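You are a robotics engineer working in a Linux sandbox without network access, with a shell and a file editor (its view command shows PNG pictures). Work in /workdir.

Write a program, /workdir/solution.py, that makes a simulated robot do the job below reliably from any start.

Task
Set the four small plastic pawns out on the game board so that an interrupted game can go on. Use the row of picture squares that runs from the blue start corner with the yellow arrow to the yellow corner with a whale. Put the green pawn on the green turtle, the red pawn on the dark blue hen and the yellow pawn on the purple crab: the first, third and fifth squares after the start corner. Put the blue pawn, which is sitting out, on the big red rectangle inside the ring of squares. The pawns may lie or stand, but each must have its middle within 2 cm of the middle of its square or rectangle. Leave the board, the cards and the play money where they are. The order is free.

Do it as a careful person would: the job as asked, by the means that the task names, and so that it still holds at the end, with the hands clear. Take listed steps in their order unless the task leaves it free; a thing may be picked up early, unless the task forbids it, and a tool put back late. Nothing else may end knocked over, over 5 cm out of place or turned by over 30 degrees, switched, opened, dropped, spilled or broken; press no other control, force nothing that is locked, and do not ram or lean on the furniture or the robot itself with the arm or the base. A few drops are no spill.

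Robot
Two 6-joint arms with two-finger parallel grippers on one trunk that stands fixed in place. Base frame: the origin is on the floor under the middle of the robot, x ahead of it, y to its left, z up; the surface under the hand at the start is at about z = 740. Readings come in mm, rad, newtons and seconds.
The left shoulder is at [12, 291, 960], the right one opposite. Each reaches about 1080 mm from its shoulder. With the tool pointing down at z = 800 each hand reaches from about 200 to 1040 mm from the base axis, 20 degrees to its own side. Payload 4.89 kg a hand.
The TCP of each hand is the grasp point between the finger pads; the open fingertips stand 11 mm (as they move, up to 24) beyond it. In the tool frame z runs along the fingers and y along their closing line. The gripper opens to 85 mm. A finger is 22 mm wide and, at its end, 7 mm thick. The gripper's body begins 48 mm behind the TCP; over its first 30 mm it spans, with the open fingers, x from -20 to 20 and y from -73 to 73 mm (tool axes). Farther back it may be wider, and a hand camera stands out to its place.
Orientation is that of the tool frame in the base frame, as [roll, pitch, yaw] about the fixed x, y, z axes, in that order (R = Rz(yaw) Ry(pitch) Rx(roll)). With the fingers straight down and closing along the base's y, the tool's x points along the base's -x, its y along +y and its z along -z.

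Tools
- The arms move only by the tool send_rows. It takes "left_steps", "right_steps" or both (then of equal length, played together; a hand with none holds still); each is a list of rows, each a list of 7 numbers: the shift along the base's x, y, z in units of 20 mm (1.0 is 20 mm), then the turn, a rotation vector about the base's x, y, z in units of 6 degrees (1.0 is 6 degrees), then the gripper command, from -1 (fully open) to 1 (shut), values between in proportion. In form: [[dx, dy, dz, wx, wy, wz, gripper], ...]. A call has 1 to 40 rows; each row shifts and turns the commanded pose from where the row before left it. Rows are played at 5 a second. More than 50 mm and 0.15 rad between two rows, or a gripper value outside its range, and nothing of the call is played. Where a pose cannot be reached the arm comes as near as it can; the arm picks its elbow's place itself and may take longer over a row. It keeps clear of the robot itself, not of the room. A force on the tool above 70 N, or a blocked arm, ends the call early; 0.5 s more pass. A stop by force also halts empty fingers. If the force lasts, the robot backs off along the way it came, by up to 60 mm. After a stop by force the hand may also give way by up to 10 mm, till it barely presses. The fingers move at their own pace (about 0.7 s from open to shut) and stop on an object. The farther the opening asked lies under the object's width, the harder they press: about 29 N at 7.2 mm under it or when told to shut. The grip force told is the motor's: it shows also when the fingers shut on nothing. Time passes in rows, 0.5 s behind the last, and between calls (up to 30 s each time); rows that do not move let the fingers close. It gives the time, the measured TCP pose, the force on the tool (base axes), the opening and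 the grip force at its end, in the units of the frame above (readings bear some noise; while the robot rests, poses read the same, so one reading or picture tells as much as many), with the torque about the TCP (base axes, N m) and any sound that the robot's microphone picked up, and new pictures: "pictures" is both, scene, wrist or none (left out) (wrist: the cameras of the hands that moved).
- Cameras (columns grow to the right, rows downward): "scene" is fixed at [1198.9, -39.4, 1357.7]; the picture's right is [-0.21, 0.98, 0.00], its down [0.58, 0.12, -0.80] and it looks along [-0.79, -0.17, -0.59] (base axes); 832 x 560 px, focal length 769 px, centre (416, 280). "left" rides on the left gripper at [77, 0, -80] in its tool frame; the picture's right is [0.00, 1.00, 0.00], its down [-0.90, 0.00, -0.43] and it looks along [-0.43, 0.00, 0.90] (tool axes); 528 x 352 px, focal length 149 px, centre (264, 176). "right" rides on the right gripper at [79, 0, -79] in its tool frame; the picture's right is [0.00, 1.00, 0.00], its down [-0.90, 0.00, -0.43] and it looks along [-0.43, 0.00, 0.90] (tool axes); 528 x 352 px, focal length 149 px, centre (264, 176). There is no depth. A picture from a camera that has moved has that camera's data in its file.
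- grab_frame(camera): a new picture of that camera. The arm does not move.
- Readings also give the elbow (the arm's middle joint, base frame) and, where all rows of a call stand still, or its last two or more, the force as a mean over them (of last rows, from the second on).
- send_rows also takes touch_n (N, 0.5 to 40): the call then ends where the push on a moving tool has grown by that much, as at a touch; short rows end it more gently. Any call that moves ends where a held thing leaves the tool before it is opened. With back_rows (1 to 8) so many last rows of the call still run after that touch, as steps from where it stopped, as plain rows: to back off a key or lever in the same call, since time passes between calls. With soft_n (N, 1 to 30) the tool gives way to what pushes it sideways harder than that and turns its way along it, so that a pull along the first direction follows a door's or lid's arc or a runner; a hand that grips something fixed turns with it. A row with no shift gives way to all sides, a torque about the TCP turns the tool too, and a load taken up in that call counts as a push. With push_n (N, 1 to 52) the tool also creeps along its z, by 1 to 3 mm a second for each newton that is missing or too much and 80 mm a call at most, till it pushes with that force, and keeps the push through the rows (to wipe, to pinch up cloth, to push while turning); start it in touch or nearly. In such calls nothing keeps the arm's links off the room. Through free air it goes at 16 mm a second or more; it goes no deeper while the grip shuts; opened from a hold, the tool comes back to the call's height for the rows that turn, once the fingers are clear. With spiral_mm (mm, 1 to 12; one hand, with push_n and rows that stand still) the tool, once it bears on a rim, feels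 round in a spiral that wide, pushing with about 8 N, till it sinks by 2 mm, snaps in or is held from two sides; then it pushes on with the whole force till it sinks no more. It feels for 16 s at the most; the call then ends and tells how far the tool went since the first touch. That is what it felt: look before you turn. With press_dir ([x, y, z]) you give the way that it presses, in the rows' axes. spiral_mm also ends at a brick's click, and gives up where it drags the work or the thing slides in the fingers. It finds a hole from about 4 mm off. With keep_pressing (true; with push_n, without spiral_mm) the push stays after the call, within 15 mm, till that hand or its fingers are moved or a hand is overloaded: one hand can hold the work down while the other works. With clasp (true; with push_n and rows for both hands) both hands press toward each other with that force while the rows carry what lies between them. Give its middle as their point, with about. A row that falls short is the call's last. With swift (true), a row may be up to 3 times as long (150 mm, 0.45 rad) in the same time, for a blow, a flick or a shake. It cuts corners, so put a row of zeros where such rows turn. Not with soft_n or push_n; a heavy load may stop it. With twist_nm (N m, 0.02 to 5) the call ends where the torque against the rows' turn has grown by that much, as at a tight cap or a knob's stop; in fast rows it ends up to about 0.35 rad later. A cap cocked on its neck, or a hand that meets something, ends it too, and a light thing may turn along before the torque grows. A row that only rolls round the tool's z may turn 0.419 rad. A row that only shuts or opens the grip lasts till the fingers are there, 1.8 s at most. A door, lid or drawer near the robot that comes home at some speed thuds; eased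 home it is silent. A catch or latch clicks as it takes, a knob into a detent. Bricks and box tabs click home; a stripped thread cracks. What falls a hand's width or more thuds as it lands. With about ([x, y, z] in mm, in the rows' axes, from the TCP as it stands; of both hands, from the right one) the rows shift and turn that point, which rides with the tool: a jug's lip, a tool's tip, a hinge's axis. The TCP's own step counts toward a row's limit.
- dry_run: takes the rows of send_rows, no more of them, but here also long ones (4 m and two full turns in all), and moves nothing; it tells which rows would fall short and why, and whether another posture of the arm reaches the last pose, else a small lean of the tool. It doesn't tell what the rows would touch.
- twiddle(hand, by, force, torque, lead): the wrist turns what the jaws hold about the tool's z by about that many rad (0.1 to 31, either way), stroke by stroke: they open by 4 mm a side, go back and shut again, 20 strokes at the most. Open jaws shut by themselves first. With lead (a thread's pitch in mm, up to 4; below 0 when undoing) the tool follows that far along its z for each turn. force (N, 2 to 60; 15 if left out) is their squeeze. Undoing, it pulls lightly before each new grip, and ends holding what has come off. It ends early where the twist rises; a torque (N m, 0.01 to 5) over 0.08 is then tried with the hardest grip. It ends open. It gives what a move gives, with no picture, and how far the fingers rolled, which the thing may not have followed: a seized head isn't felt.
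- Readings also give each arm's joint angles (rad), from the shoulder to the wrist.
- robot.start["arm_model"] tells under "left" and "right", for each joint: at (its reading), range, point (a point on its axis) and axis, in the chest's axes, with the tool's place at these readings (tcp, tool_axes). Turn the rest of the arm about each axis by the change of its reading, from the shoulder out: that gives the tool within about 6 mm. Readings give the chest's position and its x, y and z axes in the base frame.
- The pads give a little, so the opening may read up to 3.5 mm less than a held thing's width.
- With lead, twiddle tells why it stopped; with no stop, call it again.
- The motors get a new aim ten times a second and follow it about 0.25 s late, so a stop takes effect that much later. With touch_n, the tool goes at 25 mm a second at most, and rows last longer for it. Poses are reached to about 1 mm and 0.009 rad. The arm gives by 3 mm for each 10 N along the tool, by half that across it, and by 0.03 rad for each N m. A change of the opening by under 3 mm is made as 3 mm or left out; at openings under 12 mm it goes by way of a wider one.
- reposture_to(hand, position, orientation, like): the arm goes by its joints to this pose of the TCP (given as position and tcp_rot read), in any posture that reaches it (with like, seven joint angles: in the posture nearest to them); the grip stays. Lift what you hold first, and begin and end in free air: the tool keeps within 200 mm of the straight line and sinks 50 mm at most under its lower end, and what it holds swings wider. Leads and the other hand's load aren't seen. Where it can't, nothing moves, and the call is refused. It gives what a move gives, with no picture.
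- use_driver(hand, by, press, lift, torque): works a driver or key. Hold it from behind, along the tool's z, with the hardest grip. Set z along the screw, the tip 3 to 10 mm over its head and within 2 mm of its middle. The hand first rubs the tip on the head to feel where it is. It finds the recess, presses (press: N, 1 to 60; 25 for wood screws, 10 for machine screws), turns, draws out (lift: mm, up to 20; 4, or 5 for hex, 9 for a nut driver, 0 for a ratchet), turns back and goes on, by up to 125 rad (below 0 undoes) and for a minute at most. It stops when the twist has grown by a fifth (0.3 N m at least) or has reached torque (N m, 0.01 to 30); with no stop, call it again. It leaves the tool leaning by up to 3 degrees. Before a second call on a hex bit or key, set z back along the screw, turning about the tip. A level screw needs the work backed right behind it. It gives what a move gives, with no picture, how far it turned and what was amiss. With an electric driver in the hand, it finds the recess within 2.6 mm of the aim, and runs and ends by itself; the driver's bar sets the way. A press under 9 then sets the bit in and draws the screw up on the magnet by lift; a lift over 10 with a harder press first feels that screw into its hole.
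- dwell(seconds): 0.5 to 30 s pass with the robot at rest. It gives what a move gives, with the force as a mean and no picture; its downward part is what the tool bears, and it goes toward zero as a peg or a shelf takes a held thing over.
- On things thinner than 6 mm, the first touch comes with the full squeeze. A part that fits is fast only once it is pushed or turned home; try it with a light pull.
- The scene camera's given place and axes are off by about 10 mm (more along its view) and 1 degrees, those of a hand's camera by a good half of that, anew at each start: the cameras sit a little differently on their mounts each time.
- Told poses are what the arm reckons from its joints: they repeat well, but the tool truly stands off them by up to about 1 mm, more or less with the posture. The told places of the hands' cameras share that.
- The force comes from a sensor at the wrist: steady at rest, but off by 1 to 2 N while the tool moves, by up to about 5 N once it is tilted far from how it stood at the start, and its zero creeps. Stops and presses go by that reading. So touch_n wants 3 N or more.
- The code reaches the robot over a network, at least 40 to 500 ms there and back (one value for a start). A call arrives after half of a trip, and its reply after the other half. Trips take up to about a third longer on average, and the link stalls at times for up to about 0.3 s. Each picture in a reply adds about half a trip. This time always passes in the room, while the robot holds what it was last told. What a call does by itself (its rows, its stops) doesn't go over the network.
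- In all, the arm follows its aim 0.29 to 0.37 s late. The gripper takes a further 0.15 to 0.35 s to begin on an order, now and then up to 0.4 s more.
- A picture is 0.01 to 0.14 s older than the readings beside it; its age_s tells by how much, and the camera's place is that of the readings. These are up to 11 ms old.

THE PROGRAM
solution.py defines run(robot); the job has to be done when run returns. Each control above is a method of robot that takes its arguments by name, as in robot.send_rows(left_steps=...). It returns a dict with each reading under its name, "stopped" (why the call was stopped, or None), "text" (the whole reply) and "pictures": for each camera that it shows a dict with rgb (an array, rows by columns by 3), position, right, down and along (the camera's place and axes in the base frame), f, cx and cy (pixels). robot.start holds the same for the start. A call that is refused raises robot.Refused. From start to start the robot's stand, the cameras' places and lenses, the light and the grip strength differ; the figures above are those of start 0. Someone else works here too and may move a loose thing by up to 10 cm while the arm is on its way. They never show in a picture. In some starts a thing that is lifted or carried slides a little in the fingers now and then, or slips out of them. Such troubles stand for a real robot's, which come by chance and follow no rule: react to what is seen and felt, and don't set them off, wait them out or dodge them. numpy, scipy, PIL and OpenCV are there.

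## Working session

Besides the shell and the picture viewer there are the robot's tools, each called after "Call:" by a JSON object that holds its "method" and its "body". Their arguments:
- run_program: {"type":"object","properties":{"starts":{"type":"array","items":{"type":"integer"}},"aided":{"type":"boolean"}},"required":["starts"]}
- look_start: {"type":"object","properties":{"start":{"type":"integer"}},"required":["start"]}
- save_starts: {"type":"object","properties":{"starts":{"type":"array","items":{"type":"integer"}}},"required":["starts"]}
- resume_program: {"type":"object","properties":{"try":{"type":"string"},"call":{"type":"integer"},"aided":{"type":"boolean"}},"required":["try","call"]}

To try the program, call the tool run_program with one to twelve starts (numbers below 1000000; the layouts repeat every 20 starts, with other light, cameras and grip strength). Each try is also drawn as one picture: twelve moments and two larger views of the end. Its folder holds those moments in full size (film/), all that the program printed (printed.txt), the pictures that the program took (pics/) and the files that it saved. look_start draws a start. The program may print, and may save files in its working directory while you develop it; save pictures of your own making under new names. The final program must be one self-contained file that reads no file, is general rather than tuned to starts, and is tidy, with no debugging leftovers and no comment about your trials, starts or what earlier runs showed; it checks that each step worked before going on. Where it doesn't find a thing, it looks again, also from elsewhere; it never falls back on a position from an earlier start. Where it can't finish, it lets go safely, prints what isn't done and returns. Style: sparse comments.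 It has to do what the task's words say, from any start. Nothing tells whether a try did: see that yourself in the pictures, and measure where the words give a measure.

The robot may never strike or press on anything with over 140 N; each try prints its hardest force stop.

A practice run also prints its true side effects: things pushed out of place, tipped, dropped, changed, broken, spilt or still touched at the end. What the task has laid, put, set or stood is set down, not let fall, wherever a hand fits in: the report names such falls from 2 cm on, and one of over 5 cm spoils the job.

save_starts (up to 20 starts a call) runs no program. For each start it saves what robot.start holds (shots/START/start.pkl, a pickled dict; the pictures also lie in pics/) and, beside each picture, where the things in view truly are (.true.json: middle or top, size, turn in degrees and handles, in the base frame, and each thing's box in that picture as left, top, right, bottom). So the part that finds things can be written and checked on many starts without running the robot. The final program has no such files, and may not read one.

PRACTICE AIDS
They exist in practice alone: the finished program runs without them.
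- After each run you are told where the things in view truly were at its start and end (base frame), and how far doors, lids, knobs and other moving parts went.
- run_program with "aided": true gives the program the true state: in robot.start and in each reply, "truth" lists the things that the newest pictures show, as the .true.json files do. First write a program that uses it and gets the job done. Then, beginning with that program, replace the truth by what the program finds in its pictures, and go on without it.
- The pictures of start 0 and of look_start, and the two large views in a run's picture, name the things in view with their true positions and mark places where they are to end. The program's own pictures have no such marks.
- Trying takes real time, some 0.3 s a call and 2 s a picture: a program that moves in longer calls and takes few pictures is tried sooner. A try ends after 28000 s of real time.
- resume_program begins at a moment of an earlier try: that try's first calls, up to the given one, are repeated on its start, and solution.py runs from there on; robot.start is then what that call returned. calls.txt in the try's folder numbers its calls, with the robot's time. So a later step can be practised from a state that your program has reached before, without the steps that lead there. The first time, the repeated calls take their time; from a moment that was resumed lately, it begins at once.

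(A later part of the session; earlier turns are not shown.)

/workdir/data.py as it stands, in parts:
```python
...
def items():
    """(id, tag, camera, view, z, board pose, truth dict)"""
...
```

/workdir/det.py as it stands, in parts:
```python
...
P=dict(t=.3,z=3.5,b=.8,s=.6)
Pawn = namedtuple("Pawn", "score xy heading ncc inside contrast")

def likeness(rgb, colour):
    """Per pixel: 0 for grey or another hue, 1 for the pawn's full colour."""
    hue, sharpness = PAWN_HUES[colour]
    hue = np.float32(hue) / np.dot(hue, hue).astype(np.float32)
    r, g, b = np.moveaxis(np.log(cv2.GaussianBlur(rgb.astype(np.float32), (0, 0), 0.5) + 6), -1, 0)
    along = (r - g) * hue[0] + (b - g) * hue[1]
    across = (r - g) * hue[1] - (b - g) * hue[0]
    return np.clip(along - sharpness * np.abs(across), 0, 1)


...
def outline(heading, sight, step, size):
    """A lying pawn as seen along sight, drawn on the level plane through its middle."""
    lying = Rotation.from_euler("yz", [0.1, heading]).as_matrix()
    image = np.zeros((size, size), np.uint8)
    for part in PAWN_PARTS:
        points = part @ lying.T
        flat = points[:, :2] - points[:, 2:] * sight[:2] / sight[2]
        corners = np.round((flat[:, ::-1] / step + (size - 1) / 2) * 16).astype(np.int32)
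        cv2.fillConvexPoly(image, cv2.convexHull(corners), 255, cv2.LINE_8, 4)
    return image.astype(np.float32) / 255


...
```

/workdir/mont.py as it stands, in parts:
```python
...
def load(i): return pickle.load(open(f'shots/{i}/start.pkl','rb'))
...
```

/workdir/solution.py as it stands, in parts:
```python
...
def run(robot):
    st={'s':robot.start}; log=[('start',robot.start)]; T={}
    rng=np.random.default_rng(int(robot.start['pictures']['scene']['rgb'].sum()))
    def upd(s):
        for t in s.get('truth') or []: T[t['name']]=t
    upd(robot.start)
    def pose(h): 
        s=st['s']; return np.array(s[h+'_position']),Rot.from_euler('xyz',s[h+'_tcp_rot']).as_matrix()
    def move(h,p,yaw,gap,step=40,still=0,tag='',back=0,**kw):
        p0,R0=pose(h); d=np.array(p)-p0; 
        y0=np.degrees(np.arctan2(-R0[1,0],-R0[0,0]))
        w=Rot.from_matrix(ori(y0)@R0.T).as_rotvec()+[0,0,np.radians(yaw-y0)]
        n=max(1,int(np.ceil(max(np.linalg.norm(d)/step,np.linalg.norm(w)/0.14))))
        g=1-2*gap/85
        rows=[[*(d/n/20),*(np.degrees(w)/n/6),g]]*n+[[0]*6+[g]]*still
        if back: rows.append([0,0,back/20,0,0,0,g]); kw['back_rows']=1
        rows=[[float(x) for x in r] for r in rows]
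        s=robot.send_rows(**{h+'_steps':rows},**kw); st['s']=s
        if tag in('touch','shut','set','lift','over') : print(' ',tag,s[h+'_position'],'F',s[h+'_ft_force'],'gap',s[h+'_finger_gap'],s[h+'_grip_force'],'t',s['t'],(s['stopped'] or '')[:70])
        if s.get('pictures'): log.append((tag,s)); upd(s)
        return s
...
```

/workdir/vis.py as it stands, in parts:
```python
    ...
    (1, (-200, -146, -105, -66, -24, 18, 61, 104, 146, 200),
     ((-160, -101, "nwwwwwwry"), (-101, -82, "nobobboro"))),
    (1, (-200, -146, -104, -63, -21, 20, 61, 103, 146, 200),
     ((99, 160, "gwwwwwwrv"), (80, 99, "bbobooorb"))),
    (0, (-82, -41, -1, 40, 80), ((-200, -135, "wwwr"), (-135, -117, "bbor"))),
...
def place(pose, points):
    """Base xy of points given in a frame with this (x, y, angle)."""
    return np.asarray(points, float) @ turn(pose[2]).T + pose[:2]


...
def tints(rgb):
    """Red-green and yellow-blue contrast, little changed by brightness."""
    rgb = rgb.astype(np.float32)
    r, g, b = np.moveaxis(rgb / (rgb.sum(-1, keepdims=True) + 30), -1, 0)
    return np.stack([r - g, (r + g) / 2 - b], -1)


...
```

```bash
cd /workdir; cat > main.py <<'E'
"""Sets the four pawns out on the game board.

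The hand's camera is calibrated on the board's print. Each pawn is then confirmed from straight
above, gripped, carried low, set down by touch and looked at again. Lengths are in mm, angles in rad.
"""
from collections import namedtuple

import cv2
import numpy as np
from scipy.optimize import least_squares
from scipy.spatial.transform import Rotation

HAND, IDLE_HAND = "right", "left"
IDLE_PLACE = (420, 400, 1020)
TABLE_Z = 740.0
REACH = np.array([[330, -580], [950, 450]])

# Board frame: origin in its middle, second axis along the row from the start corner to the whale.
BOARD_HALF = np.array([160.0, 200.0])
INKS = {"w": (170, 172, 185), "b": (55, 100, 175), "o": (170, 105, 45), "r": (160, 50, 55),
        "n": (60, 80, 160), "y": (165, 155, 50), "g": (80, 125, 70), "v": (70, 65, 160),
        "t": (140, 128, 110)}
# Sides of the ring: axis, borders of the squares, and (from, to, inks) of pictures and name bands.
RING = [
    (1, (-200, -146, -105, -66, -24, 18, 61, 104, 146, 200),
     ((-160, -101, "nwwwwwwry"), (-101, -82, "nobobboro"))),
    (1, (-200, -146, -104, -63, -21, 20, 61, 103, 146, 200),
     ((99, 160, "gwwwwwwrv"), (80, 99, "bbobooorb"))),
    (0, (-82, -41, -1, 40, 80), ((-200, -135, "wwwr"), (-135, -117, "bbor"))),
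    (0, (-82, -41, -1, 40, 80), ((131, 200, "wwww"), (112, 131, "bobo"))),
]
RED_FIELD = ((-59, 35), (-106, -42))
# Crab, hen, turtle and red field; in this order no pawn is carried over one that is set.
GOALS = {"yellow": (-126, 39.5), "red": (-126, -45), "green": (-126, -125.5), "blue": (-12, -74)}
TOLERANCE = 10

# Pawn colours as (log R/G, log B/G), and how much another hue counts against them.
PAWN_HUES = {"yellow": ((-0.10, -1.7), 2.5), "red": ((1.35, -0.14), 1.2),
             "green": ((-1.15, -0.95), 0.6), "blue": ((-0.07, 1.25), 0.8)}
PAWN_AXIS_Z = 5.3
MAYBE, SURE = 0.70, 0.86

# Heights over the table: of the TCP to look, of the fingertips to hover and carry.
CLOSE, MIDDLE, HIGH = 75, 120, 160
HOVER, CARRY = 26, 21

Pawn = namedtuple("Pawn", "score xy heading")
# Closing line from the pawn's axis, shift toward its foot, opening to come down with, held width.
Grip = namedtuple("Grip", "angle shift opening width")
GRIPS = (Grip(0.0, 0, 44, 27), Grip(np.pi / 2, 5, 32, 13))


class Setback(Exception):
    """A step did not work."""


def direction(angle):
    return np.array([np.cos(angle), np.sin(angle)])


def distance(a, b):
    return np.linalg.norm(np.subtract(a, b), axis=-1)


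def at_height(xy, z):
    xy = np.asarray(xy, float)
    return np.concatenate([xy, np.full(xy.shape[:-1] + (1,), float(z))], -1)


def to_base(pose, points):
    """Base xy of points given in the frame at pose (x, y, angle)."""
    c, s = direction(pose[2])
    return np.asarray(points, float) @ np.array([[c, s], [-s, c]]) + pose[:2]


def grid(half, step):
    a, b = (np.arange(-h + step / 2, h, step) for h in np.broadcast_to(half, 2))
    return np.stack(np.meshgrid(a, b, indexing="ij"), -1)


def in_reach(xy):
    return np.all((xy > REACH[0]) & (xy < REACH[1]), axis=-1)


class View:
    """A picture whose camera pose is corrected by a mount error (shift, rotation vector)."""

    def __init__(self, picture, mount):
        axes = np.column_stack([picture[k] for k in ("right", "down", "along")])
        self.rgb = picture["rgb"]
        self.origin = picture["position"] + axes @ mount[:3]
        self.axes = axes @ Rotation.from_rotvec(mount[3:]).as_matrix()
        self.f = picture["f"]
        self.centre = np.array([picture["cx"], picture["cy"]]) - 0.5

    def pixels(self, xy, z):
        local = (at_height(xy, z) - self.origin) @ self.axes
        return self.centre + self.f * local[..., :2] / np.maximum(local[..., 2:], 1.0)

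    def on_plane(self, pixels, z):
        rays = at_height((pixels - self.centre) / self.f, 1) @ self.axes.T
        return (self.origin + rays * (z - self.origin[2]) / rays[..., 2:])[..., :2]

    def sample(self, image, xy, z):
        return cv2.remap(image, self.pixels(xy, z).astype(np.float32), None, cv2.INTER_LINEAR)


# ---- The board


def tints(rgb):
    """Red-green and yellow-blue contrast, little changed by brightness."""
    rgb = rgb.astype(np.float32)
    r, g, b = np.moveaxis(rgb / (rgb.sum(-1, keepdims=True) + 30), -1, 0)
    return np.stack([r - g, (r + g) / 2 - b], -1)


def draw_board():
    """Tints of the board's coloured fields, one pixel to the mm."""
    cells = grid(BOARD_HALF, 1)
    image = np.full(cells.shape[:2] + (3,), INKS["t"], np.uint8)

    def within(axis, low, high):
        return (cells[..., axis] > low) & (cells[..., axis] < high)

    for axis, borders, strips in RING:
        for low, high, inks in strips:
            for begin, end, ink in zip(borders, borders[1:], inks):
                image[within(axis, begin, end) & within(1 - axis, low, high)] = INKS[ink]
    image[within(0, *RED_FIELD[0]) & within(1, *RED_FIELD[1])] = INKS["r"]
    return cv2.GaussianBlur(tints(image), (0, 0), 1.0)


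BOARD = draw_board()


def rough_board(view, z):
    """Score and pose of the board's best match, at any place in reach and any angle."""
    step = 5
    model = cv2.resize(BOARD, None, fx=1 / step, fy=1 / step, interpolation=cv2.INTER_AREA)
    image = cv2.GaussianBlur(tints(view.rgb), (0, 0), 1.0)
    cells = grid(650, step)
    matches = []
    for angle in np.radians(np.arange(-180, 180, 4)):
        xy = to_base(np.append(REACH.mean(0), angle), cells)
        scores = cv2.matchTemplate(view.sample(image, xy, z), model, cv2.TM_CCOEFF_NORMED)
        _, score, _, (j, i) = cv2.minMaxLoc(scores)
        middle = (xy[i, j] + xy[i + model.shape[0] - 1, j + model.shape[1] - 1]) / 2
        matches.append((score, np.append(middle, angle)))
    return max(matches, key=lambda match: match[0])


def peak_offset(before, peak, after):
    return 0.5 * (before - after) / min(before - 2 * peak + after, -1e-6)


def board_marks(view, pose, z, slack):
    """Points of the board and their pixels, sought within slack of where pose puts them."""
    size, stride = 56, 24
    seen = view.sample(tints(view.rgb), to_base(pose, grid(BOARD_HALF + slack, 1)), z)
    points, shifts = [], []
    for i in range(0, BOARD.shape[0] - size + 1, stride):
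        for j in range(0, BOARD.shape[1] - size + 1, stride):
            patch = BOARD[i:i + size, j:j + size]
            if min(np.abs(np.diff(patch, axis=axis)).sum() for axis in (0, 1)) < 10:
                continue
            area = seen[i:i + size + 2 * slack, j:j + size + 2 * slack]
            scores = cv2.matchTemplate(area, patch, cv2.TM_CCOEFF_NORMED)
            _, score, _, (v, u) = cv2.minMaxLoc(scores)
            if score > 0.75 and 0 < u < 2 * slack and 0 < v < 2 * slack:
                points.append(np.array([i, j]) + size / 2 - BOARD_HALF)
                shifts.append((u + peak_offset(*scores[u - 1:u + 2, v]) - slack,
                               v + peak_offset(*scores[u, v - 1:v + 2]) - slack))
    points, shifts = np.reshape(points, (-1, 2)), np.reshape(shifts, (-1, 2))
    return points, view.pixels(to_base(pose, points + shifts), z)


def calibrate(shots, pose, z):
    """Board pose, its height and the cameras' mount errors from (camera, picture) pairs."""
    spread = np.array([[6] * 3 + [0.012] * 3, [12] * 3 + [0.02] * 3])

    def unpack(x):
        return x[:3], x[3], dict(zip((HAND, "scene"), x[4:].reshape(2, 6) * spread))

    def misfit(x, marks):
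        board, height, mounts = unpack(x)
        errors = [View(picture, mounts[camera]).on_plane(pixels, height) - to_base(board, points)
                  for (camera, picture), (points, pixels) in zip(shots, marks)]
        return np.concatenate([np.vstack(errors).ravel(), x[4:]])

    x = np.concatenate([pose, [z], np.zeros(12)])
    for slack in (40, 8):
        pose, z, mounts = unpack(x)
        marks = [board_marks(View(picture, mounts[camera]), pose, z, slack) for camera, picture in shots]
        if sum(camera == HAND and len(m[0]) >= 20 for (camera, _), m in zip(shots, marks)) < 3:
            raise Setback("too little of the board was seen")
        fit = least_squares(misfit, x, args=(marks,), loss="soft_l1", f_scale=0.7, x_scale="jac")
        x = fit.x
    if np.median(np.abs(fit.fun)) > 1.5:
        raise Setback("the views of the board disagree")
    return unpack(x)


def board_is_at(view, pose, z):
    points, pixels = board_marks(view, pose, z, 8)
    return np.sum(distance(view.on_plane(pixels, z), to_base(pose, points)) < 5) >= 25


# ---- The pawns


def likeness(rgb, colour):
    """Per pixel: 0 for grey or another hue, 1 for the pawn's full colour."""
    hue, strictness = PAWN_HUES[colour]
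    u, v = np.float32(np.divide(hue, np.dot(hue, hue)))
    r, g, b = np.moveaxis(np.log(cv2.GaussianBlur(rgb.astype(np.float32), (0, 0), 0.5) + 6), -1, 0)
    along, across = (r - g) * u + (b - g) * v, (r - g) * v - (b - g) * u
    return np.clip(along - strictness * np.abs(across), 0, 1)


def lathe(sections):
    """Surface points of a body turned about x, from (x, radius) pairs."""
    angles = np.linspace(0, 2 * np.pi, 16, endpoint=False)
    return np.array([(x, *(radius * direction(a))) for x, radius in sections for a in angles])


# Cone and head, a little under size because edge pixels lose their colour.
PAWN_PARTS = (lathe([(-12.3, 5.8), (5.5, 1.7)]),
              lathe([(9 + 3.5 * np.cos(a), 3.5 * np.sin(a)) for a in np.linspace(0, np.pi, 9)]))


def outline(heading, sight, step, size):
    """A lying pawn as seen along sight, drawn on the level plane through its middle."""
    lying = Rotation.from_euler("yz", [0.1, heading]).as_matrix()
    image = np.zeros((size, size), np.uint8)
    for part in PAWN_PARTS:
        points = part @ lying.T
        flat = points[:, :2] - points[:, 2:] * sight[:2] / sight[2]
        corners = np.round((flat[:, ::-1] / step + (size - 1) / 2) * 16).astype(np.int32)
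        cv2.fillConvexPoly(image, cv2.convexHull(corners), 1, cv2.LINE_8, 4)
    return image.astype(np.float32)


def fit_pawn(view, like, xy, z):
    """The outline that best fits the likeness near xy; pale colour lowers its score."""
    step, size = 0.7, 67
    sight = at_height(xy, z) - view.origin
    blur = 0.8 * np.linalg.norm(sight) / view.f / step
    cells = xy + grid((size + 26) * step / 2, step)
    seen = view.sample(like, cells, z)

    def match(heading):
        shape = outline(heading, sight, step, size)
        zone = (cv2.GaussianBlur(shape, (0, 0), 4.5 / step) > 0.06).astype(np.float32)
        zone /= zone.sum()
        model = np.clip((cv2.GaussianBlur(shape, (0, 0), blur) - 0.3) / 0.7, 0, 1)
        share = (model * zone).sum()
        spread = np.sqrt(((model - share) ** 2 * zone).sum()) + 1e-6
        mean = cv2.matchTemplate(seen, zone, cv2.TM_CCORR)
        variance = cv2.matchTemplate(seen * seen, zone, cv2.TM_CCORR) - mean ** 2
        common = cv2.matchTemplate(seen, (model - share) * zone / spread, cv2.TM_CCORR)
        inside = mean + common / spread * (1 - share)
        scores = common / np.sqrt(np.maximum(variance, 0) + 1e-3) - 0.5 * np.maximum(0.65 - inside, 0)
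        _, score, _, (j, i) = cv2.minMaxLoc(scores)
        return Pawn(score, cells[i + size // 2, j + size // 2], heading)

    def best(headings):
        return max(map(match, headings), key=lambda pawn: pawn.score)

    rough = best(np.radians(np.arange(0, 360, 20)))
    return best(rough.heading + np.radians(np.arange(-12, 13, 3)))


def find_pawns(view, colour, near, radius, table_z):
    """What may be the pawn of this colour within radius of near, the likeliest first."""
    z = table_z + PAWN_AXIS_Z
    like = likeness(view.rgb, colour)
    cells = near + grid(radius + 30, 2)
    flat = view.sample(like, cells, z)
    blobs = cv2.GaussianBlur(flat, (0, 0), 2.2) - cv2.GaussianBlur(flat, (0, 0), 6)
    peaks = (blobs == cv2.dilate(blobs, np.ones((11, 11)))) & (blobs > 0.02)
    peaks &= (distance(cells, near) < radius) & in_reach(cells)
    spots = cells[peaks][np.argsort(-blobs[peaks])[:24]]
    pawns = [fit_pawn(view, like, xy, z) for xy in spots]
    return sorted((pawn for pawn in pawns if pawn.score > MAYBE), key=lambda pawn: -pawn.score)


# ---- Moving


def tip_reach(opening):
    """How far the fingertips stand beyond the TCP."""
    return np.interp(opening, (15, 30, 45, 85), (23.6, 23.1, 21.2, 10.5))


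class Arm:
    """Moves one hand with its fingers down. At yaw 0 they close along y and the camera is behind."""

    DOWN = Rotation.from_euler("y", np.pi)

    def __init__(self, robot, side):
        self.robot, self.side = robot, side
        self.opening = 85.0
        self.read(robot.start)

    def read(self, reply):
        self.position = np.array(reply[self.side + "_position"], float)
        self.rotation = Rotation.from_euler("xyz", reply[self.side + "_tcp_rot"])
        x, y, _ = self.rotation.apply([-1, 0, 0])
        self.yaw = np.arctan2(y, x)
        self.gap = reply[self.side + "_finger_gap"]

    def row(self, shift=(0, 0, 0), turn=(0, 0, 0)):
        values = (*np.divide(shift, 20), *np.degrees(turn) / 6, 1 - 2 * self.opening / 85)
        return [float(value) for value in values]

    def send(self, rows, **options):
        reply = self.robot.send_rows(**{self.side + "_steps": rows}, **options)
        self.read(reply)
        return reply["stopped"]

    def rows_to(self, target, yaw, step):
        lean = (self.rotation * (Rotation.from_euler("z", self.yaw) * self.DOWN).inv()).as_rotvec()
        swing = abs(yaw - self.yaw) + np.linalg.norm(lean)
        count = int(np.clip(np.ceil(max(distance(target, self.position) / step, swing / 0.14)), 1, 38))
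        path = [Rotation.from_rotvec(lean * (1 - s))
                * Rotation.from_euler("z", self.yaw + s * (yaw - self.yaw)) * self.DOWN
                for s in np.linspace(0, 1, count + 1)]
        return [self.row((target - self.position) / count, (after * before.inv()).as_rotvec())
                for before, after in zip(path, path[1:])]

    def move(self, xy, z, yaw=None, step=40):
        target = at_height(xy, z)
        stopped = self.send(self.rows_to(target, self.yaw if yaw is None else yaw, step) + [self.row()])
        if stopped or distance(self.position, target) > 5:
            raise Setback(stopped or "the hand fell short of its aim")

    def rise(self, z):
        if self.position[2] < z - 5:
            self.move(self.position[:2], z, step=15)

    def set_opening(self, opening):
        self.opening = float(np.clip(opening, 0, 85))
        self.send([self.row()])

    def touch_down(self, xy, surface_z, back):
        """Lowers the fingertips until they touch and backs off; true if that was on the surface."""
        level = surface_z + tip_reach(self.gap)
        for force in (3.5, 6):
            rows = self.rows_to(at_height(xy, level - 9), self.yaw, 3) + [self.row((0, 0, back))]
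            touched = self.send(rows, touch_n=force, back_rows=1)
            if self.position[2] - back < level + 6:
                return bool(touched)
        return False


# ---- The job


class Job:
    def __init__(self, robot):
        self.robot = robot
        self.arm = Arm(robot, HAND)
        self.mounts = {camera: np.zeros(6) for camera in (HAND, IDLE_HAND, "scene")}
        self.board, self.z = None, TABLE_Z
        self.places = {}
        self.done = set()
        self.holding = False

    def picture(self, camera):
        return self.robot.grab_frame(camera=camera)["pictures"][camera]

    def view(self, camera=HAND):
        return View(self.picture(camera), self.mounts[camera])

    def fly(self, xy, height, yaw=0.0):
        self.arm.rise(self.z + CLOSE)
        self.arm.opening = 85.0
        self.arm.move(np.clip(xy, *REACH), self.z + height, yaw)

    def look_at(self, xy, height, yaw=0.0, lead=55):
        """A hand view with the TCP lead past xy; at 79 the camera is right above it."""
        self.fly(xy + lead * direction(yaw), height, yaw)
        return self.view()

    def sweep(self, first, spacing):
        """Spots to look at that cover the reach, the nearest to first leading."""
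        spots = (REACH.mean(0) + grid((REACH[1] - REACH[0]) / 2 - 20, spacing)).reshape(-1, 2)
        return spots[np.argsort(distance(spots, first))]

    def board_views(self):
        yield self.view("scene")
        for spot in self.sweep(self.arm.position[:2], 330):
            yield self.look_at(spot, HIGH + 60)

    def survey(self):
        """Finds the board and calibrates both cameras on it."""
        for view in self.board_views():
            score, pose = rough_board(view, self.z)
            if score < 0.55 or not in_reach(pose[:2]):
                continue
            shots = [("scene", self.picture("scene"))]
            for shift, height, yaw in (((0, -70), 140, -1.2), ((20, 0), HIGH, 0.0), ((0, 20), 110, 1.2),
                                       ((-20, -100), 100, 0.0)):
                self.fly(pose[:2] + shift, height, yaw)
                shots.append((HAND, self.picture(HAND)))
            try:
                self.board, self.z, mounts = calibrate(shots, pose, self.z)
            except Setback as setback:
                print(f"Looking for the board again: {setback}")
                continue
            self.mounts.update(mounts)
            return
        raise Setback("the board was not found")

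    def check_board(self, view):
        """Surveys anew unless this view or the scene camera shows the board where it was."""
        if not any(board_is_at(look(), self.board, self.z)
                   for look in (lambda: view, lambda: self.view("scene"))):
            self.survey()

    def inspect(self, colour, xy):
        """The best match for the pawn at xy from close above, from a second side if in doubt."""
        best = None
        for yaw, lead in ((0.0, 55), (0.9, 15)):
            view = self.look_at(xy, CLOSE, yaw, lead)
            pawns = find_pawns(view, colour, xy, 40, self.z)
            if not pawns:
                break
            if best is None or pawns[0].score > best[0].score:
                best, xy = (pawns[0], view), pawns[0].xy
            if best[0].score >= SURE:
                break
        return best

    def guesses(self, colour):
        """Places where the pawn may be: where it last was, round there, then ever farther."""
        last = self.places.get(colour)
        if last is None:
            last = self.board[:2]
        else:
            yield last
            for yaw in (0.0, -0.9):
                view = self.look_at(last, MIDDLE, yaw, -10)
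                yield from (pawn.xy for pawn in find_pawns(view, colour, last, 140, self.z)[:2])
        view = self.view("scene")
        yield from (pawn.xy for pawn in find_pawns(view, colour, self.board[:2], 520, self.z)[:3])
        for spot in self.sweep(last, 200):
            view = self.look_at(spot, MIDDLE, 0.0, 0)
            yield from (pawn.xy for pawn in find_pawns(view, colour, spot, 160, self.z)[:2])

    def locate(self, colour, misses):
        """The pawn and the view that shows it; skips places where three grips have failed."""
        tried, doubtful = [], []
        for guess in self.guesses(colour):
            if any(distance(guess, xy) < 12 for xy in tried[1:]):
                continue
            tried.append(guess)
            found = self.inspect(colour, guess)
            if found is None or sum(distance(found[0].xy, xy) < 5 for xy in misses) >= 3:
                continue
            if found[0].score >= SURE:
                return found
            doubtful.append(found)
        if not doubtful:
            raise Setback("it was not found")
        return max(doubtful, key=lambda found: found[0].score)

    def choose_grip(self, colour, pawn, failures):
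        """End to end if the other pawns leave room, else across the foot; in turn after failures."""
        others = [xy for other, xy in self.places.items() if other != colour]

        def room(grip):
            finger = (grip.opening / 2 + 4) * direction(pawn.heading + grip.angle)
            return min([30] + [distance(pawn.xy + side * finger, xy) for xy in others for side in (1, -1)])

        return sorted(GRIPS, key=room, reverse=True)[failures % len(GRIPS)]

    def pick(self, colour, pawn, grip, look_again):
        arm = self.arm
        xy = pawn.xy - grip.shift * direction(pawn.heading)
        yaw = (pawn.heading + grip.angle) % np.pi - np.pi / 2
        arm.opening = grip.opening
        arm.move(xy, self.z + CLOSE, yaw)
        arm.move(xy, self.z + HOVER + tip_reach(grip.opening), yaw, step=15)
        if look_again and not any(distance(seen.xy, pawn.xy) < 5
                                  for seen in find_pawns(self.view(), colour, pawn.xy, 20, self.z)):
            raise Setback("it is no longer under the hand")
        if not arm.touch_down(xy, self.z, tip_reach(grip.width) - tip_reach(grip.opening) + 0.8):
            raise Setback("the fingers did not get down to the table")
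        arm.set_opening(grip.width - 9)
        self.holding = True
        self.check_hold(grip)

    def check_hold(self, grip):
        if abs(self.arm.gap - grip.width) > 4:
            raise Setback(f"the fingers are {self.arm.gap:.1f} mm apart, not {grip.width}")

    def carry(self, colour, pawn, grip, goal):
        arm = self.arm
        offset = arm.position[:2] - pawn.xy
        z = arm.position[2] + CARRY
        try:
            arm.move(arm.position[:2], z, step=7)
            self.check_hold(grip)
            arm.move(goal + offset, z, step=20)
            self.check_hold(grip)
        finally:
            self.places[colour] = arm.position[:2] - offset

    def let_go(self):
        """Sets down what the hand may hold, opens a little and rises."""
        arm = self.arm
        if self.holding and arm.gap > arm.opening + 2:
            arm.touch_down(arm.position[:2], self.z, 0.8)
            arm.set_opening(arm.gap + 10)
        self.holding = False
        arm.rise(self.z + CLOSE)

    def set_out(self, colour):
        """Works on one pawn until it is seen on its goal; true if it was there from the first."""
        self.done.discard(colour)
        misses = []
        for attempt in range(10):
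            pawn, view = self.locate(colour, misses)
            self.places[colour] = pawn.xy
            self.check_board(view)
            goal = to_base(self.board, GOALS[colour])
            if distance(pawn.xy, goal) < TOLERANCE:
                self.done.add(colour)
                print(f"{colour} pawn: {distance(pawn.xy, goal):.1f} mm from the middle of its place")
                return attempt == 0
            failures = sum(distance(pawn.xy, xy) < 5 for xy in misses)
            grip = self.choose_grip(colour, pawn, failures)
            try:
                self.pick(colour, pawn, grip, look_again=failures == 0)
                self.carry(colour, pawn, grip, goal)
            except Setback as setback:
                print(f"{colour} pawn, trying again: {setback}")
                misses.append(pawn.xy)
            self.let_go()
        raise Setback("it did not get to its place")

    def work(self):
        Arm(self.robot, IDLE_HAND).move(IDLE_PLACE[:2], IDLE_PLACE[2], 0.0)
        self.survey()
        for _ in range(4):
            untouched = 0
            for colour in GOALS:
                try:
                    untouched += self.set_out(colour)
                except Setback as setback:
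                    print(f"{colour} pawn, left for now: {setback}")
                    self.let_go()
            if untouched == len(GOALS):
                return


def run(robot):
    job = Job(robot)
    for step in (job.work, job.let_go, lambda: job.arm.rise(job.z + HIGH)):
        try:
            step()
        except (Setback, robot.Refused) as problem:
            print(f"Stopped: {problem}")
    missing = [colour for colour in GOALS if colour not in job.done]
    print(f"Not done: the {', '.join(missing)} pawn(s)." if missing else "All four pawns are in place.")
E
cp main.py solution.py
cat > t_b.py <<'E'
from main import *
import pickle,collections
it=pickle.load(open('items.pkl','rb')); rng=np.random.default_rng(0)
R=collections.defaultdict(list)
def cnt(v,pose,z):
    points, pixels = board_marks(v, pose, z, 8)
    return int(np.sum(distance(v.on_plane(pixels, z), to_base(pose, points)) < 5))
for id,tag,c,p,m,z,pose,T in it:
    v=View(p,m); k=c+' '+tag.split()[0]
    R[k].append((cnt(v,pose,z),max(cnt(v,pose+d,z) for d in ([0,84,0],[0,-84,0],[0,42,0],[0,-42,0],[40,0,0],[80,0,0],[-80,0,0],[0,0,.1],[10,0,0]))))
for k,r in R.items(): r=np.array(r); print(k,len(r),'true',np.percentile(r[:,0],[0,25,50]),'false max',r[:,1].max())
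for id,tag,c,p,m,z,pose,T in it[-20::4]:
    p=dict(p); p['rgb']=p['rgb'][:,::-1].copy(); print('mirror',round(rough_board(View(p,m),z)[0],2),end=' ')
    v=View(it[-1][3],it[-1][4])
E
python t_b.py
```

```text
scene start 4 true [75. 75. 75.] false max 7
right start 4 true [65.  68.  71.5] false max 7
scene park 4 true [75. 75. 75.] false max 7
right survey 20 true [57.   60.75 64.  ] false max 7
right near 24 true [ 0.   4.  19.5] false max 8
right above 24 true [ 0.    4.75 10.5 ] false max 5
scene check 23 true [36. 55. 62.] false max 8
right check 23 true [24. 44. 48.] false max 7
right end 4 true [56.  57.5 59. ] false max 7
scene end2 4 true [71.   71.75 72.  ] false max 5
right end2 4 true [54.  67.5 72.5] false max 7
scene lost 1 true [72. 72. 72.] false max 5
right lost 1 true [7. 7. 7.] false max 1
scene shot 20 true [53. 67. 75.] false max 8
mirror 0.31 mirror 0.35 mirror 0.33 mirror 0.34 mirror 0.33 
```

Call:
{"method": "run_program", "body": {"starts": [0,3]}}

```text
start 0: the program ran to its end; ended at 1787 s after 922 calls; force stops 0; side effects: none; picture: runs/004_start0/film.png
truly, at the start (base frame, mm): green pawn middle [705.0, -372.0, 745.0], turned -90.0 degrees; turtle square top [495.0, -127.0, 741.0], turned -90.0 degrees; red pawn middle [580.0, -257.0, 745.0], turned -90.0 degrees; dark blue hen square top [495.0, -46.0, 741.0], turned -90.0 degrees; yellow pawn middle [755.0, -272.0, 745.0], turned -90.0 degrees; purple crab square top [495.0, 38.0, 741.0], turned -90.0 degrees; blue pawn middle [635.0, -312.0, 745.0], turned -90.0 degrees; red card field top [609.0, -75.0, 741.0], turned -90.0 degrees; rule leaflet middle [532.0, -463.0, 740.0], its own corners [[589.0, -510.0, 740.0], [589.0, -498.0, 741.0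], [472.0, -493.0, 741.0], [471.0, -504.0, 741.0]], 56% lying open; yellow house token middle [439.0, -496.0, 746.0], turned -116.0 degrees; purple house token middle [456.0, -500.0, 740.0], turned -43.0 degrees; red house token middle [452.0, -505.0, 741.0], turned -110.0 degrees; red house token middle [443.0, -497.0, 744.0], turned -38.0 degrees; red house token middle [436.0, -510.0, 740.0], turned 148.0 degrees; yellow house token middle [433.0, -491.0, 741.0], turned -146.0 degrees; green house token middle [435.0, -487.0, 740.0], turned -135.0 degrees
truly, at the end (base frame, mm): green pawn middle [705.0, -372.0, 745.0], turned -90.0 degrees; turtle square top [495.0, -127.0, 741.0], turned -90.0 degrees; red pawn middle [580.0, -257.0, 745.0], turned -90.0 degrees; dark blue hen square top [495.0, -46.0, 741.0], turned -90.0 degrees; yellow pawn middle [755.0, -272.0, 745.0], turned -90.0 degrees; purple crab square top [495.0, 38.0, 741.0], turned -90.0 degrees; blue pawn middle [635.0, -312.0, 745.0], turned -90.0 degrees; red card field top [609.0, -75.0, 741.0], turned -90.0 degrees; game board middle [621.0, -1.0, 741.0], its own corners [[461.0, 200.0, 740.0], [461.0, -201.0, 743.0], [780.0, -201.0, 746.0], [780.0, 199.0, 749.0]], 100% lying open; dice cup middle [990.0, 330.0, 778.0], turned -90.0 degrees; game box lid middle [749.0, 466.0, 777.0], turned to -0.0 degrees (shut 0.0, open 150.0); game box middle [755.0, 465.0, 758.0], turned -97.0 degrees; yellow-backed starfish card middle [407.0, 47.0, 742.0], its own corners [[372.0, 74.0, 742.0], [371.0, 24.0, 742.0], [441.0, 21.0, 742.0], [442.0, 71.0, 742.0]], 100% lying open; yellow-backed silver whale card middle [404.0, 53.0, 746.0], its own corners [[367.0, 77.0, 746.0], [370.0, 27.0, 746.0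], [440.0, 30.0, 746.0], [437.0, 80.0, 746.0]], 100% lying open; yellow-backed dark blue hen card middle [406.0, 46.0, 741.0], its own corners [[372.0, 74.0, 741.0], [369.0, 24.0, 741.0], [439.0, 19.0, 741.0], [442.0, 69.0, 741.0]], 100% lying open; yellow-backed red crane card middle [403.0, 52.0, 745.0], its own corners [[367.0, 76.0, 745.0], [368.0, 26.0, 745.0], [438.0, 29.0, 745.0], [437.0, 79.0, 745.0]], 100% lying open
truly, parts that move: game box lid turns from 0 (shut) to 150 (open) degrees: -0 at the start, -0 to -0 on the way, -0 at the end
not get down to the table
green pawn, left for now: the hand fell short of its aim
blue pawn, trying again: the fingers did not get down to the table
blue pawn, trying again: the fingers did not get down to the table
blue pawn, trying again: the fingers did not get down to the table
blue pawn, left for now: the hand fell short of its aim
yellow pawn, trying again: the fingers did not get down to the table
yellow pawn, trying again: the fingers did not get down to the table
yellow pawn, trying again: the fingers did not get down to the table
yellow pawn, left for now: the hand fell short of its aim
red pawn, trying again: the fingers did not get down to the table
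red pawn, trying again: the fingers did not get down to the table
red pawn, trying again: the fingers did not get down to the table
red pawn, left for now: the hand fell short of its aim
green pawn, trying again: the fingers did not get down to the table
green pawn, trying again: the fingers did not get down to the table
green pawn, trying again: the fingers did not get down to the table
green pawn, left for now: the hand fell short of its aim
blue pawn, trying again: the fingers did not get down to the table
blue pawn, trying again: the fingers did not get down to the table
blue pawn, trying again: the fingers did not get down to the table
blue pawn, left for now: the hand fell short of its aim
yellow pawn, trying again: the fingers did not get down to the table
yellow pawn, trying again: the fingers did not get down to the table
yellow pawn, trying again: the fingers did not get down to the table
yellow pawn, left for now: the hand fell short of its aim
red pawn, trying again: the fingers did not get down to the table
red pawn, trying again: the fingers did not get down to the table
red pawn, trying again: the fingers did not get down to the table
red pawn, left for now: the hand fell short of its aim
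green pawn, trying again: the fingers did not get down to the table
green pawn, trying again: the fingers did not get down to the table
green pawn, trying again: the fingers did not get down to the table
green pawn, left for now: the hand fell short of its aim
blue pawn, trying again: the fingers did not get down to the table
blue pawn, trying again: the fingers did not get down to the table
blue pawn, trying again: the fingers did not get down to the table
blue pawn, left for now: the hand fell short of its aim
Stopped: the hand fell short of its aim
Not done: the yellow, red, green, blue pawn(s).

start 3: the program ran to its end; ended at 833 s after 485 calls; force stops 0; side effects: none; picture: runs/004_start3/film.png
truly, at the start (base frame, mm): green pawn middle [705.0, -372.0, 745.0], turned -90.0 degrees; turtle square top [495.0, -126.0, 741.0], turned -90.0 degrees; red pawn middle [580.0, -257.0, 745.0], turned -90.0 degrees; dark blue hen square top [495.0, -46.0, 741.0], turned -90.0 degrees; yellow pawn middle [755.0, -272.0, 745.0], turned -90.0 degrees; purple crab square top [495.0, 39.0, 741.0], turned -90.0 degrees; blue pawn middle [635.0, -312.0, 745.0], turned -90.0 degrees; red card field top [609.0, -74.0, 741.0], turned -90.0 degrees; game board middle [621.0, -1.0, 741.0], its own corners [[461.0, 200.0, 740.0], [461.0, -201.0, 743.0], [780.0, -201.0, 746.0], [780.0, 200.0, 749.0]], 100% lying open; crumpled napkin middle [663.0, -493.0, 755.0]; crumb middle [820.0, -67.0, 741.0], turned -90.0 degrees; rule leaflet middle [532.0, -463.0, 740.0], its own corners [[589.0, -509.0, 740.0], [590.0, -498.0, 741.0], [472.0, -493.0, 741.0], [471.0, -504.0, 741.0]], 56% lying open; purple house token middle [456.0, -500.0, 740.0], turned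 -43.0 degrees; yellow house token middle [439.0, -496.0, 746.0], turned -116.0 degrees; red house token middle [443.0, -497.0, 744.0], turned -38.0 degrees; red house token middle [452.0, -505.0, 741.0], turned -110.0 degrees
truly, at the end (base frame, mm): green pawn middle [497.0, -129.0, 746.0], turned -93.0 degrees; turtle square top [495.0, -126.0, 741.0], turned -90.0 degrees; red pawn middle [496.0, -46.0, 746.0], turned -87.0 degrees; dark blue hen square top [495.0, -46.0, 741.0], turned -90.0 degrees; yellow pawn middle [493.0, 38.0, 746.0], turned -88.0 degrees; purple crab square top [495.0, 39.0, 741.0], turned -90.0 degrees; blue pawn middle [608.0, -76.0, 746.0], turned -76.0 degrees; red card field top [609.0, -74.0, 741.0], turned -90.0 degrees; game board middle [621.0, 0.0, 741.0], its own corners [[461.0, 200.0, 740.0], [461.0, -201.0, 743.0], [780.0, -201.0, 746.0], [780.0, 200.0, 749.0]], 100% lying open; crumb middle [820.0, -67.0, 741.0], turned -90.0 degrees; blue-backed brown snail card middle [408.0, -56.0, 744.0], its own corners [[367.0, -41.0, 744.0], [380.0, -89.0, 744.0], [448.0, -71.0, 744.0], [435.0, -23.0, 744.0]], 100% lying open; blue-backed golden pheasant card middle [407.0, -53.0, 745.0], its own corners [[369.0, -33.0, 745.0], [376.0, -83.0, 745.0], [445.0, -73.0, 745.0], [438.0, -23.0, 745.0]], 100% lying open; blue-backed golden carp card middle [405.0, -52.0, 746.0], its own corners [[366.0, -33.0, 746.0], [374.0, -83.0, 746.0], [443.0, -71.0, 746.0], [435.0, -21.0, 746.0]], 100% lying open; blue-backed red beetle card middle [406.0, -57.0, 743.0], its own corners [[366.0, -40.0, 743.0], [376.0, -89.0, 743.0], [445.0, -74.0, 743.0], [435.0, -25.0, 743.0]], 100% lying open; blue play note middle [472.0, -252.0, 741.0], its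 own corners [[442.0, -279.0, 741.0], [512.0, -259.0, 741.0], [502.0, -225.0, 742.0], [432.0, -245.0, 741.0]], 100% lying open; blue-backed yellow fish card middle [404.0, -59.0, 742.0], its own corners [[365.0, -39.0, 742.0], [372.0, -89.0, 742.0], [442.0, -79.0, 742.0], [435.0, -29.0, 742.0]], 100% lying open
truly, parts that move: game box lid turns from 0 (shut) to 150 (open) degrees: -0 at the start, -0 to -0 on the way, -0 at the end
gers did not get down to the table
yellow pawn, trying again: the fingers did not get down to the table
yellow pawn, trying again: the fingers did not get down to the table
yellow pawn, left for now: the hand fell short of its aim
red pawn, trying again: the fingers did not get down to the table
red pawn, trying again: the fingers did not get down to the table
red pawn, trying again: the fingers did not get down to the table
red pawn, left for now: the hand fell short of its aim
green pawn, trying again: the fingers did not get down to the table
green pawn: 1.7 mm from the middle of its place
blue pawn, trying again: the fingers did not get down to the table
blue pawn, trying again: the fingers did not get down to the table
blue pawn, trying again: the fingers did not get down to the table
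blue pawn, left for now: the hand fell short of its aim
yellow pawn, trying again: the fingers did not get down to the table
yellow pawn, trying again: the fingers did not get down to the table
yellow pawn, trying again: the fingers did not get down to the table
yellow pawn, left for now: the hand fell short of its aim
red pawn, trying again: the fingers did not get down to the table
red pawn, trying again: the fingers did not get down to the table
red pawn, trying again: the fingers did not get down to the table
red pawn, left for now: the hand fell short of its aim
green pawn: 1.0 mm from the middle of its place
blue pawn, trying again: the fingers did not get down to the table
blue pawn, trying again: the fingers did not get down to the table
blue pawn, trying again: the fingers did not get down to the table
blue pawn, left for now: the hand fell short of its aim
yellow pawn, trying again: the fingers did not get down to the table
yellow pawn, trying again: the fingers did not get down to the table
yellow pawn: 1.1 mm from the middle of its place
red pawn, trying again: the fingers did not get down to the table
red pawn, trying again: the fingers did not get down to the table
red pawn, trying again: the fingers did not get down to the table
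red pawn, left for now: the hand fell short of its aim
green pawn: 1.6 mm from the middle of its place
blue pawn: 1.3 mm from the middle of its place
yellow pawn: 0.8 mm from the middle of its place
red pawn, trying again: the fingers did not get down to the table
red pawn: 1.4 mm from the middle of its place
green pawn: 3.4 mm from the middle of its place
blue pawn: 1.3 mm from the middle of its place
All four pawns are in place.
```

```bash
cd /workdir; python - <<'E'
import pickle
from main import *
print([l for l in open('runs/003_start1/printed.txt') if 'touch' in l][:2])
import glob,json
def pic(f):
    d=json.load(open(f[:-4]+'.json')); d={k:np.array(v) if isinstance(v,list) else v for k,v in d.items()}; d['rgb']=cv2.imread(f)[...,::-1].copy(); return d
for r in ('004_start0','004_start3'):
    fs=sorted(glob.glob(f'runs/{r}/pics/*.png'))[3:10]; print([f[-13:] for f in fs])
    ps=[('scene' if 'scene' in f else 'right',pic(f)) for f in fs[1:6]]
    pose,z,m=calibrate(ps,rough_board(View(ps[0][1],np.zeros(6)),740)[1],740); print(pose,z,m['right'].round(3))
E
cat > solution.py <<'E'
import numpy as np
def run(robot):
    p=np.array(robot.start['right_position'])
    robot.send_rows(left_steps=[[-.8,2,.2,0,0,0,-1]]*8)
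    for z in (815,900):
      for y in (-580,-300,0,150,300,450):
        o=[]
        for x in (330,600,750,850,950,1000):
            d=(np.array([x,y,z])-p)/20
            r=robot.dry_run(right_steps=[[*map(float,d),0,0,0,-1]])
            o.append('ok' if 'short' not in r['text'] or 'no row' in r['text'].lower() else 'X')
            if (x,y,z) in((600,0,815),(950,450,815),(330,450,815)): print(r['text'][:300])
        print(z,y,o)
    robot.send_rows(right_steps=[[1,1.5,-1.8,0,0,0,0]]*5)
    r=robot.send_rows(right_steps=[[0,0,-.2,0,0,0,0]]*12+[[0,0,.1,0,0,0,0]],touch_n=3.5,back_rows=1)
    print(r['stopped'],r['text'][-400:])
E
```

```text
['  touch [755.1, -422.3, 763.9] F [0.0, 0.0, 0.1] gap 44.1 0.1 t 27.5 \n', '  touch [733.2, -162.3, 766.5] F [-0.3, 0.2, 0.1] gap 31.9 0.1 t 50.9 \n']
['002_scene.png', '003_scene.png', '005_right.png', '008_right.png', '010_right.png', '013_right.png', '014_scene.png']
[ 6.20537858e+02 -4.73975149e-01 -1.74256475e-03] 733.1959852515406 [-2.132  7.074  7.077  0.011 -0.     0.015]
['002_scene.png', '003_scene.png', '005_right.png', '008_right.png', '010_right.png', '013_right.png', '014_scene.png']
[ 6.20934144e+02 -1.49644377e+00  2.77882007e-03] 743.6315764921258 [ 1.342e+00  3.540e-01 -1.611e+00 -7.000e-03 -4.000e-03 -1.000e-03]
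```

Call:
{"method": "run_program", "body": {"starts": [0], "aided": true}}

```text
start 0: the program crashed; ended at 32 s after 74 calls; force stops 0; side effects: none; picture: runs/005_start0/film.png
truly, at the start (base frame, mm): green pawn middle [705.0, -372.0, 745.0], turned -90.0 degrees; turtle square top [495.0, -127.0, 741.0], turned -90.0 degrees; red pawn middle [580.0, -257.0, 745.0], turned -90.0 degrees; dark blue hen square top [495.0, -46.0, 741.0], turned -90.0 degrees; yellow pawn middle [755.0, -272.0, 745.0], turned -90.0 degrees; purple crab square top [495.0, 38.0, 741.0], turned -90.0 degrees; blue pawn middle [635.0, -312.0, 745.0], turned -90.0 degrees; red card field top [609.0, -75.0, 741.0], turned -90.0 degrees; rule leaflet middle [532.0, -463.0, 740.0], its own corners [[589.0, -510.0, 740.0], [589.0, -498.0, 741.0], [472.0, -493.0, 741.0], [471.0, -504.0, 741.0]], 56% lying open; yellow house token middle [439.0, -496.0, 746.0], turned -116.0 degrees; purple house token middle [456.0, -500.0, 740.0], turned -43.0 degrees; red house token middle [452.0, -505.0, 741.0], turned -110.0 degrees; red house token middle [443.0, -497.0, 744.0], turned -38.0 degrees; red house token middle [436.0, -510.0, 740.0], turned 148.0 degrees; yellow house token middle [433.0, -491.0, 741.0], turned -146.0 degrees; green house token middle [435.0, -487.0, 740.0], turned -135.0 degrees
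truly, at the end (base frame, mm): green pawn middle [705.0, -372.0, 745.0], turned -90.0 degrees; turtle square top [495.0, -127.0, 741.0], turned -90.0 degrees; red pawn middle [580.0, -257.0, 745.0], turned -90.0 degrees; dark blue hen square top [495.0, -46.0, 741.0], turned -90.0 degrees; yellow pawn middle [755.0, -272.0, 745.0], turned -90.0 degrees; purple crab square top [495.0, 38.0, 741.0], turned -90.0 degrees; blue pawn middle [635.0, -312.0, 745.0], turned -90.0 degrees; red card field top [609.0, -75.0, 741.0], turned -90.0 degrees; rule leaflet middle [532.0, -463.0, 740.0], its own corners [[589.0, -510.0, 740.0], [589.0, -498.0, 741.0], [472.0, -493.0, 741.0], [471.0, -504.0, 741.0]], 56% lying open; yellow house token middle [439.0, -496.0, 746.0], turned -116.0 degrees; purple house token middle [456.0, -500.0, 740.0], turned -43.0 degrees; red house token middle [452.0, -505.0, 741.0], turned -110.0 degrees; red house token middle [443.0, -497.0, 744.0], turned -38.0 degrees; red house token middle [436.0, -510.0, 740.0], turned 148.0 degrees; yellow house token middle [433.0, -491.0, 741.0], turned -146.0 degrees; green house token middle [435.0, -487.0, 740.0], turned -135.0 degrees
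815 -580 ['ok', 'ok', 'ok', 'ok', 'ok', 'X']
815 -300 ['ok', 'ok', 'ok', 'ok', 'ok', 'X']
every row is in reach
815 0 ['ok', 'ok', 'ok', 'ok', 'X', 'X']
815 150 ['ok', 'ok', 'ok', 'X', 'X', 'X']
815 300 ['ok', 'ok', 'X', 'X', 'X', 'X']
right hand would fall short: row 1 (row 1: the arm would meet the other arm; short by 94.0 mm and 0.0 rad; no clear posture reaches the last pose from here; it does with the tool turned by [0.192, -0.192, 0.0] rad about the base axes)
right hand would fall short: row 1 (row 1: joint 3 at its end (1 is at the shoulder); short by 370.0 mm and 0.0 rad; no clear posture reaches the last pose from here)
815 450 ['X', 'X', 'X', 'X', 'X', 'X']
900 -580 ['ok', 'ok', 'ok', 'ok', 'ok', 'X']
900 -300 ['ok', 'ok', 'ok', 'ok', 'ok', 'X']
900 0 ['ok', 'ok', 'ok', 'ok', 'X', 'X']
900 150 ['ok', 'ok', 'ok', 'X', 'X', 'X']
900 300 ['ok', 'ok', 'X', 'X', 'X', 'X']
900 450 ['X', 'X', 'X', 'X', 'X', 'X']
Traceback (most recent call last):
  File "solution.py", line 14, in run
    robot.send_rows(right_steps=[[1,1.5,-1.8,0,0,0,0]]*5)
    ~~~~~~~~~~~~~~~^^^^^^^^^^^^^^^^^^^^^^^^^^^^^^^^^^^^^^
Refused: row 1 steps farther than a row can; nothing moved
```

```bash
cd /workdir; python - <<'E'
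s=open('main.py').read()
def rep(a,b):
    global s
    assert s.count(a)==1,(s.count(a),a)
    s=s.replace(a,b)
rep('''IDLE_PLACE = (420, 400, 1020)
TABLE_Z = 740.0
REACH = np.array([[330, -580], [950, 450]])
''','''PARKING = {"right": (380, -400), "left": (380, 480)}
TABLE_Z = 740.0
AREA = np.array([[330, -580], [950, 260]])
ARM_BASE, ARM_SPAN = np.array([60, -420]), 880
''')
rep('''CLOSE, MIDDLE, HIGH = 75, 120, 160''','''CLOSE, MIDDLE, HIGH, PARKED = 75, 120, 160, 270''')
rep('''def in_reach(xy):
    return np.all((xy > REACH[0]) & (xy < REACH[1]), axis=-1)
''','''def in_area(xy):
    return np.all((xy > AREA[0]) & (xy < AREA[1]), axis=-1)


def reachable(xy):
    """The nearest place to xy that the hand may go to."""
    offset = np.clip(xy, *AREA) - ARM_BASE
    return ARM_BASE + offset * min(1, ARM_SPAN / np.linalg.norm(offset))
''')
s=s.replace('in_reach','in_area').replace('REACH','AREA').replace('at any place in reach and any angle','at any place and angle').replace('cover the reach','cover the area')
rep('np.clip(xy, *AREA), self.z','reachable(xy), self.z')
rep('''    """Board pose, its height and the cameras' mount errors from (camera, picture) pairs."""''','''    """The board's pose and the cameras' mount errors, from (camera, picture) pairs."""''')
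rep('''        return x[:3], x[3], dict(zip((HAND, "scene"), x[4:].reshape(2, 6) * spread))''','''        return x[:3], dict(zip((HAND, "scene"), x[3:].reshape(2, 6) * spread))''')
rep('board, height, mounts = unpack(x)','board, mounts = unpack(x)')
rep('on_plane(pixels, height)','on_plane(pixels, z)')
rep('ravel(), x[4:]])','ravel(), x[3:]])')
rep('np.concatenate([pose, [z], np.zeros(12)])','np.concatenate([pose, np.zeros(12)])')
rep('pose, z, mounts = unpack(x)','pose, mounts = unpack(x)')
a=s.index('    def touch_down'); b=s.index('# ---- The job')
s=s[:a]+'''    def touch_down(self, xy, surface_z, back, slack=6):
        """Lowers the fingertips until they touch, then backs off.

        Gives the height of the touch, or None if it did not come within slack of surface_z.
        """
        reach = tip_reach(self.gap)
        for force in (3.5, 6):
            rows = self.rows_to(at_height(xy, surface_z + reach - slack - 5), self.yaw, 3)
            self.send(rows + [self.row((0, 0, back))], touch_n=force, back_rows=1)
            height = self.position[2] - back - reach
            if height < surface_z + slack:
                return height if height > surface_z - slack else None
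        return None


'''+s[b:]
a=s.index('    def survey'); b=s.index('    def check_board')
s=s[:a]+'''    def feel_height(self, xy):
        self.arm.opening = 30.0
        self.arm.move(reachable(xy), self.z + CLOSE, 0.0)
        height = self.arm.touch_down(reachable(xy), self.z, 10, slack=30)
        if height is None:
            raise Setback("the board was not felt")
        self.z = height

    def survey(self):
        """Finds the board, feels its height and calibrates both cameras on it."""
        for view in self.board_views():
            score, pose = rough_board(view, self.z)
            if score < 0.55 or not in_area(pose[:2]):
                continue
            shots = [("scene", self.picture("scene"))]
            try:
                for shift, height, yaw in SURVEY:
                    self.fly(pose[:2] + shift, height, yaw)
                    shots.append((HAND, self.picture(HAND)))
                if self.board is None:
                    self.feel_height(to_base(pose, (-45, 40)))
                self.board, self.mounts = calibrate(shots, pose, self.z)
                return View(shots[0][1], self.mounts["scene"])
            except Setback as setback:
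                print(f"Looking for the board again: {setback}")
        raise Setback("the board was not found")

'''+s[b:]
rep('HOVER, CARRY = 26, 21\n','HOVER, CARRY = 26, 21\n# Calibration views: shift from the middle of the board, height, yaw.\nSURVEY = (((0, -70), 140, -1.2), ((20, 0), 160, 0.0), ((0, 20), 110, 1.2), ((-20, -100), 100, 0.0))\n')
rep('for camera in (HAND, IDLE_HAND, "scene")}','for camera in (HAND, "scene")}')
rep('''        view = self.view("scene")
        yield from (pawn.xy for pawn in find_pawns(view, colour, self.board[:2], 520, self.z)[:3])
''','''        self.fly(PARKING[HAND], PARKED)
        yield from self.spot(self.view("scene"), colour)[:3]
''')
rep('''    def guesses(self''','''    def spot(self, view, colour):
        """Likely places of the pawn on and round the board."""
        return [pawn.xy for pawn in find_pawns(view, colour, self.board[:2], 520, self.z)]

    def guesses(self''')
rep('''        if not arm.touch_down(xy, self.z, tip_reach(grip.width) - tip_reach(grip.opening) + 0.8):''','''        if arm.touch_down(xy, self.z, tip_reach(grip.width) - tip_reach(grip.opening) + 0.8) is None:''')
rep('''        Arm(self.robot, IDLE_HAND).move(IDLE_PLACE[:2], IDLE_PLACE[2], 0.0)
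        self.survey()
''','''        Arm(self.robot, IDLE_HAND).move(PARKING[IDLE_HAND], self.z + PARKED, 0.0)
        overview = self.survey()
        self.places = {colour: xy for colour in GOALS for xy in self.spot(overview, colour)[:1]}
''')
rep('0, 1, count + 1)]','0, 1, count + 1)]')
rep(">= 25\n",">= 16\n")
open('main.py','w').write(s)
E
cp main.py solution.py
```

```text
(no output)
```

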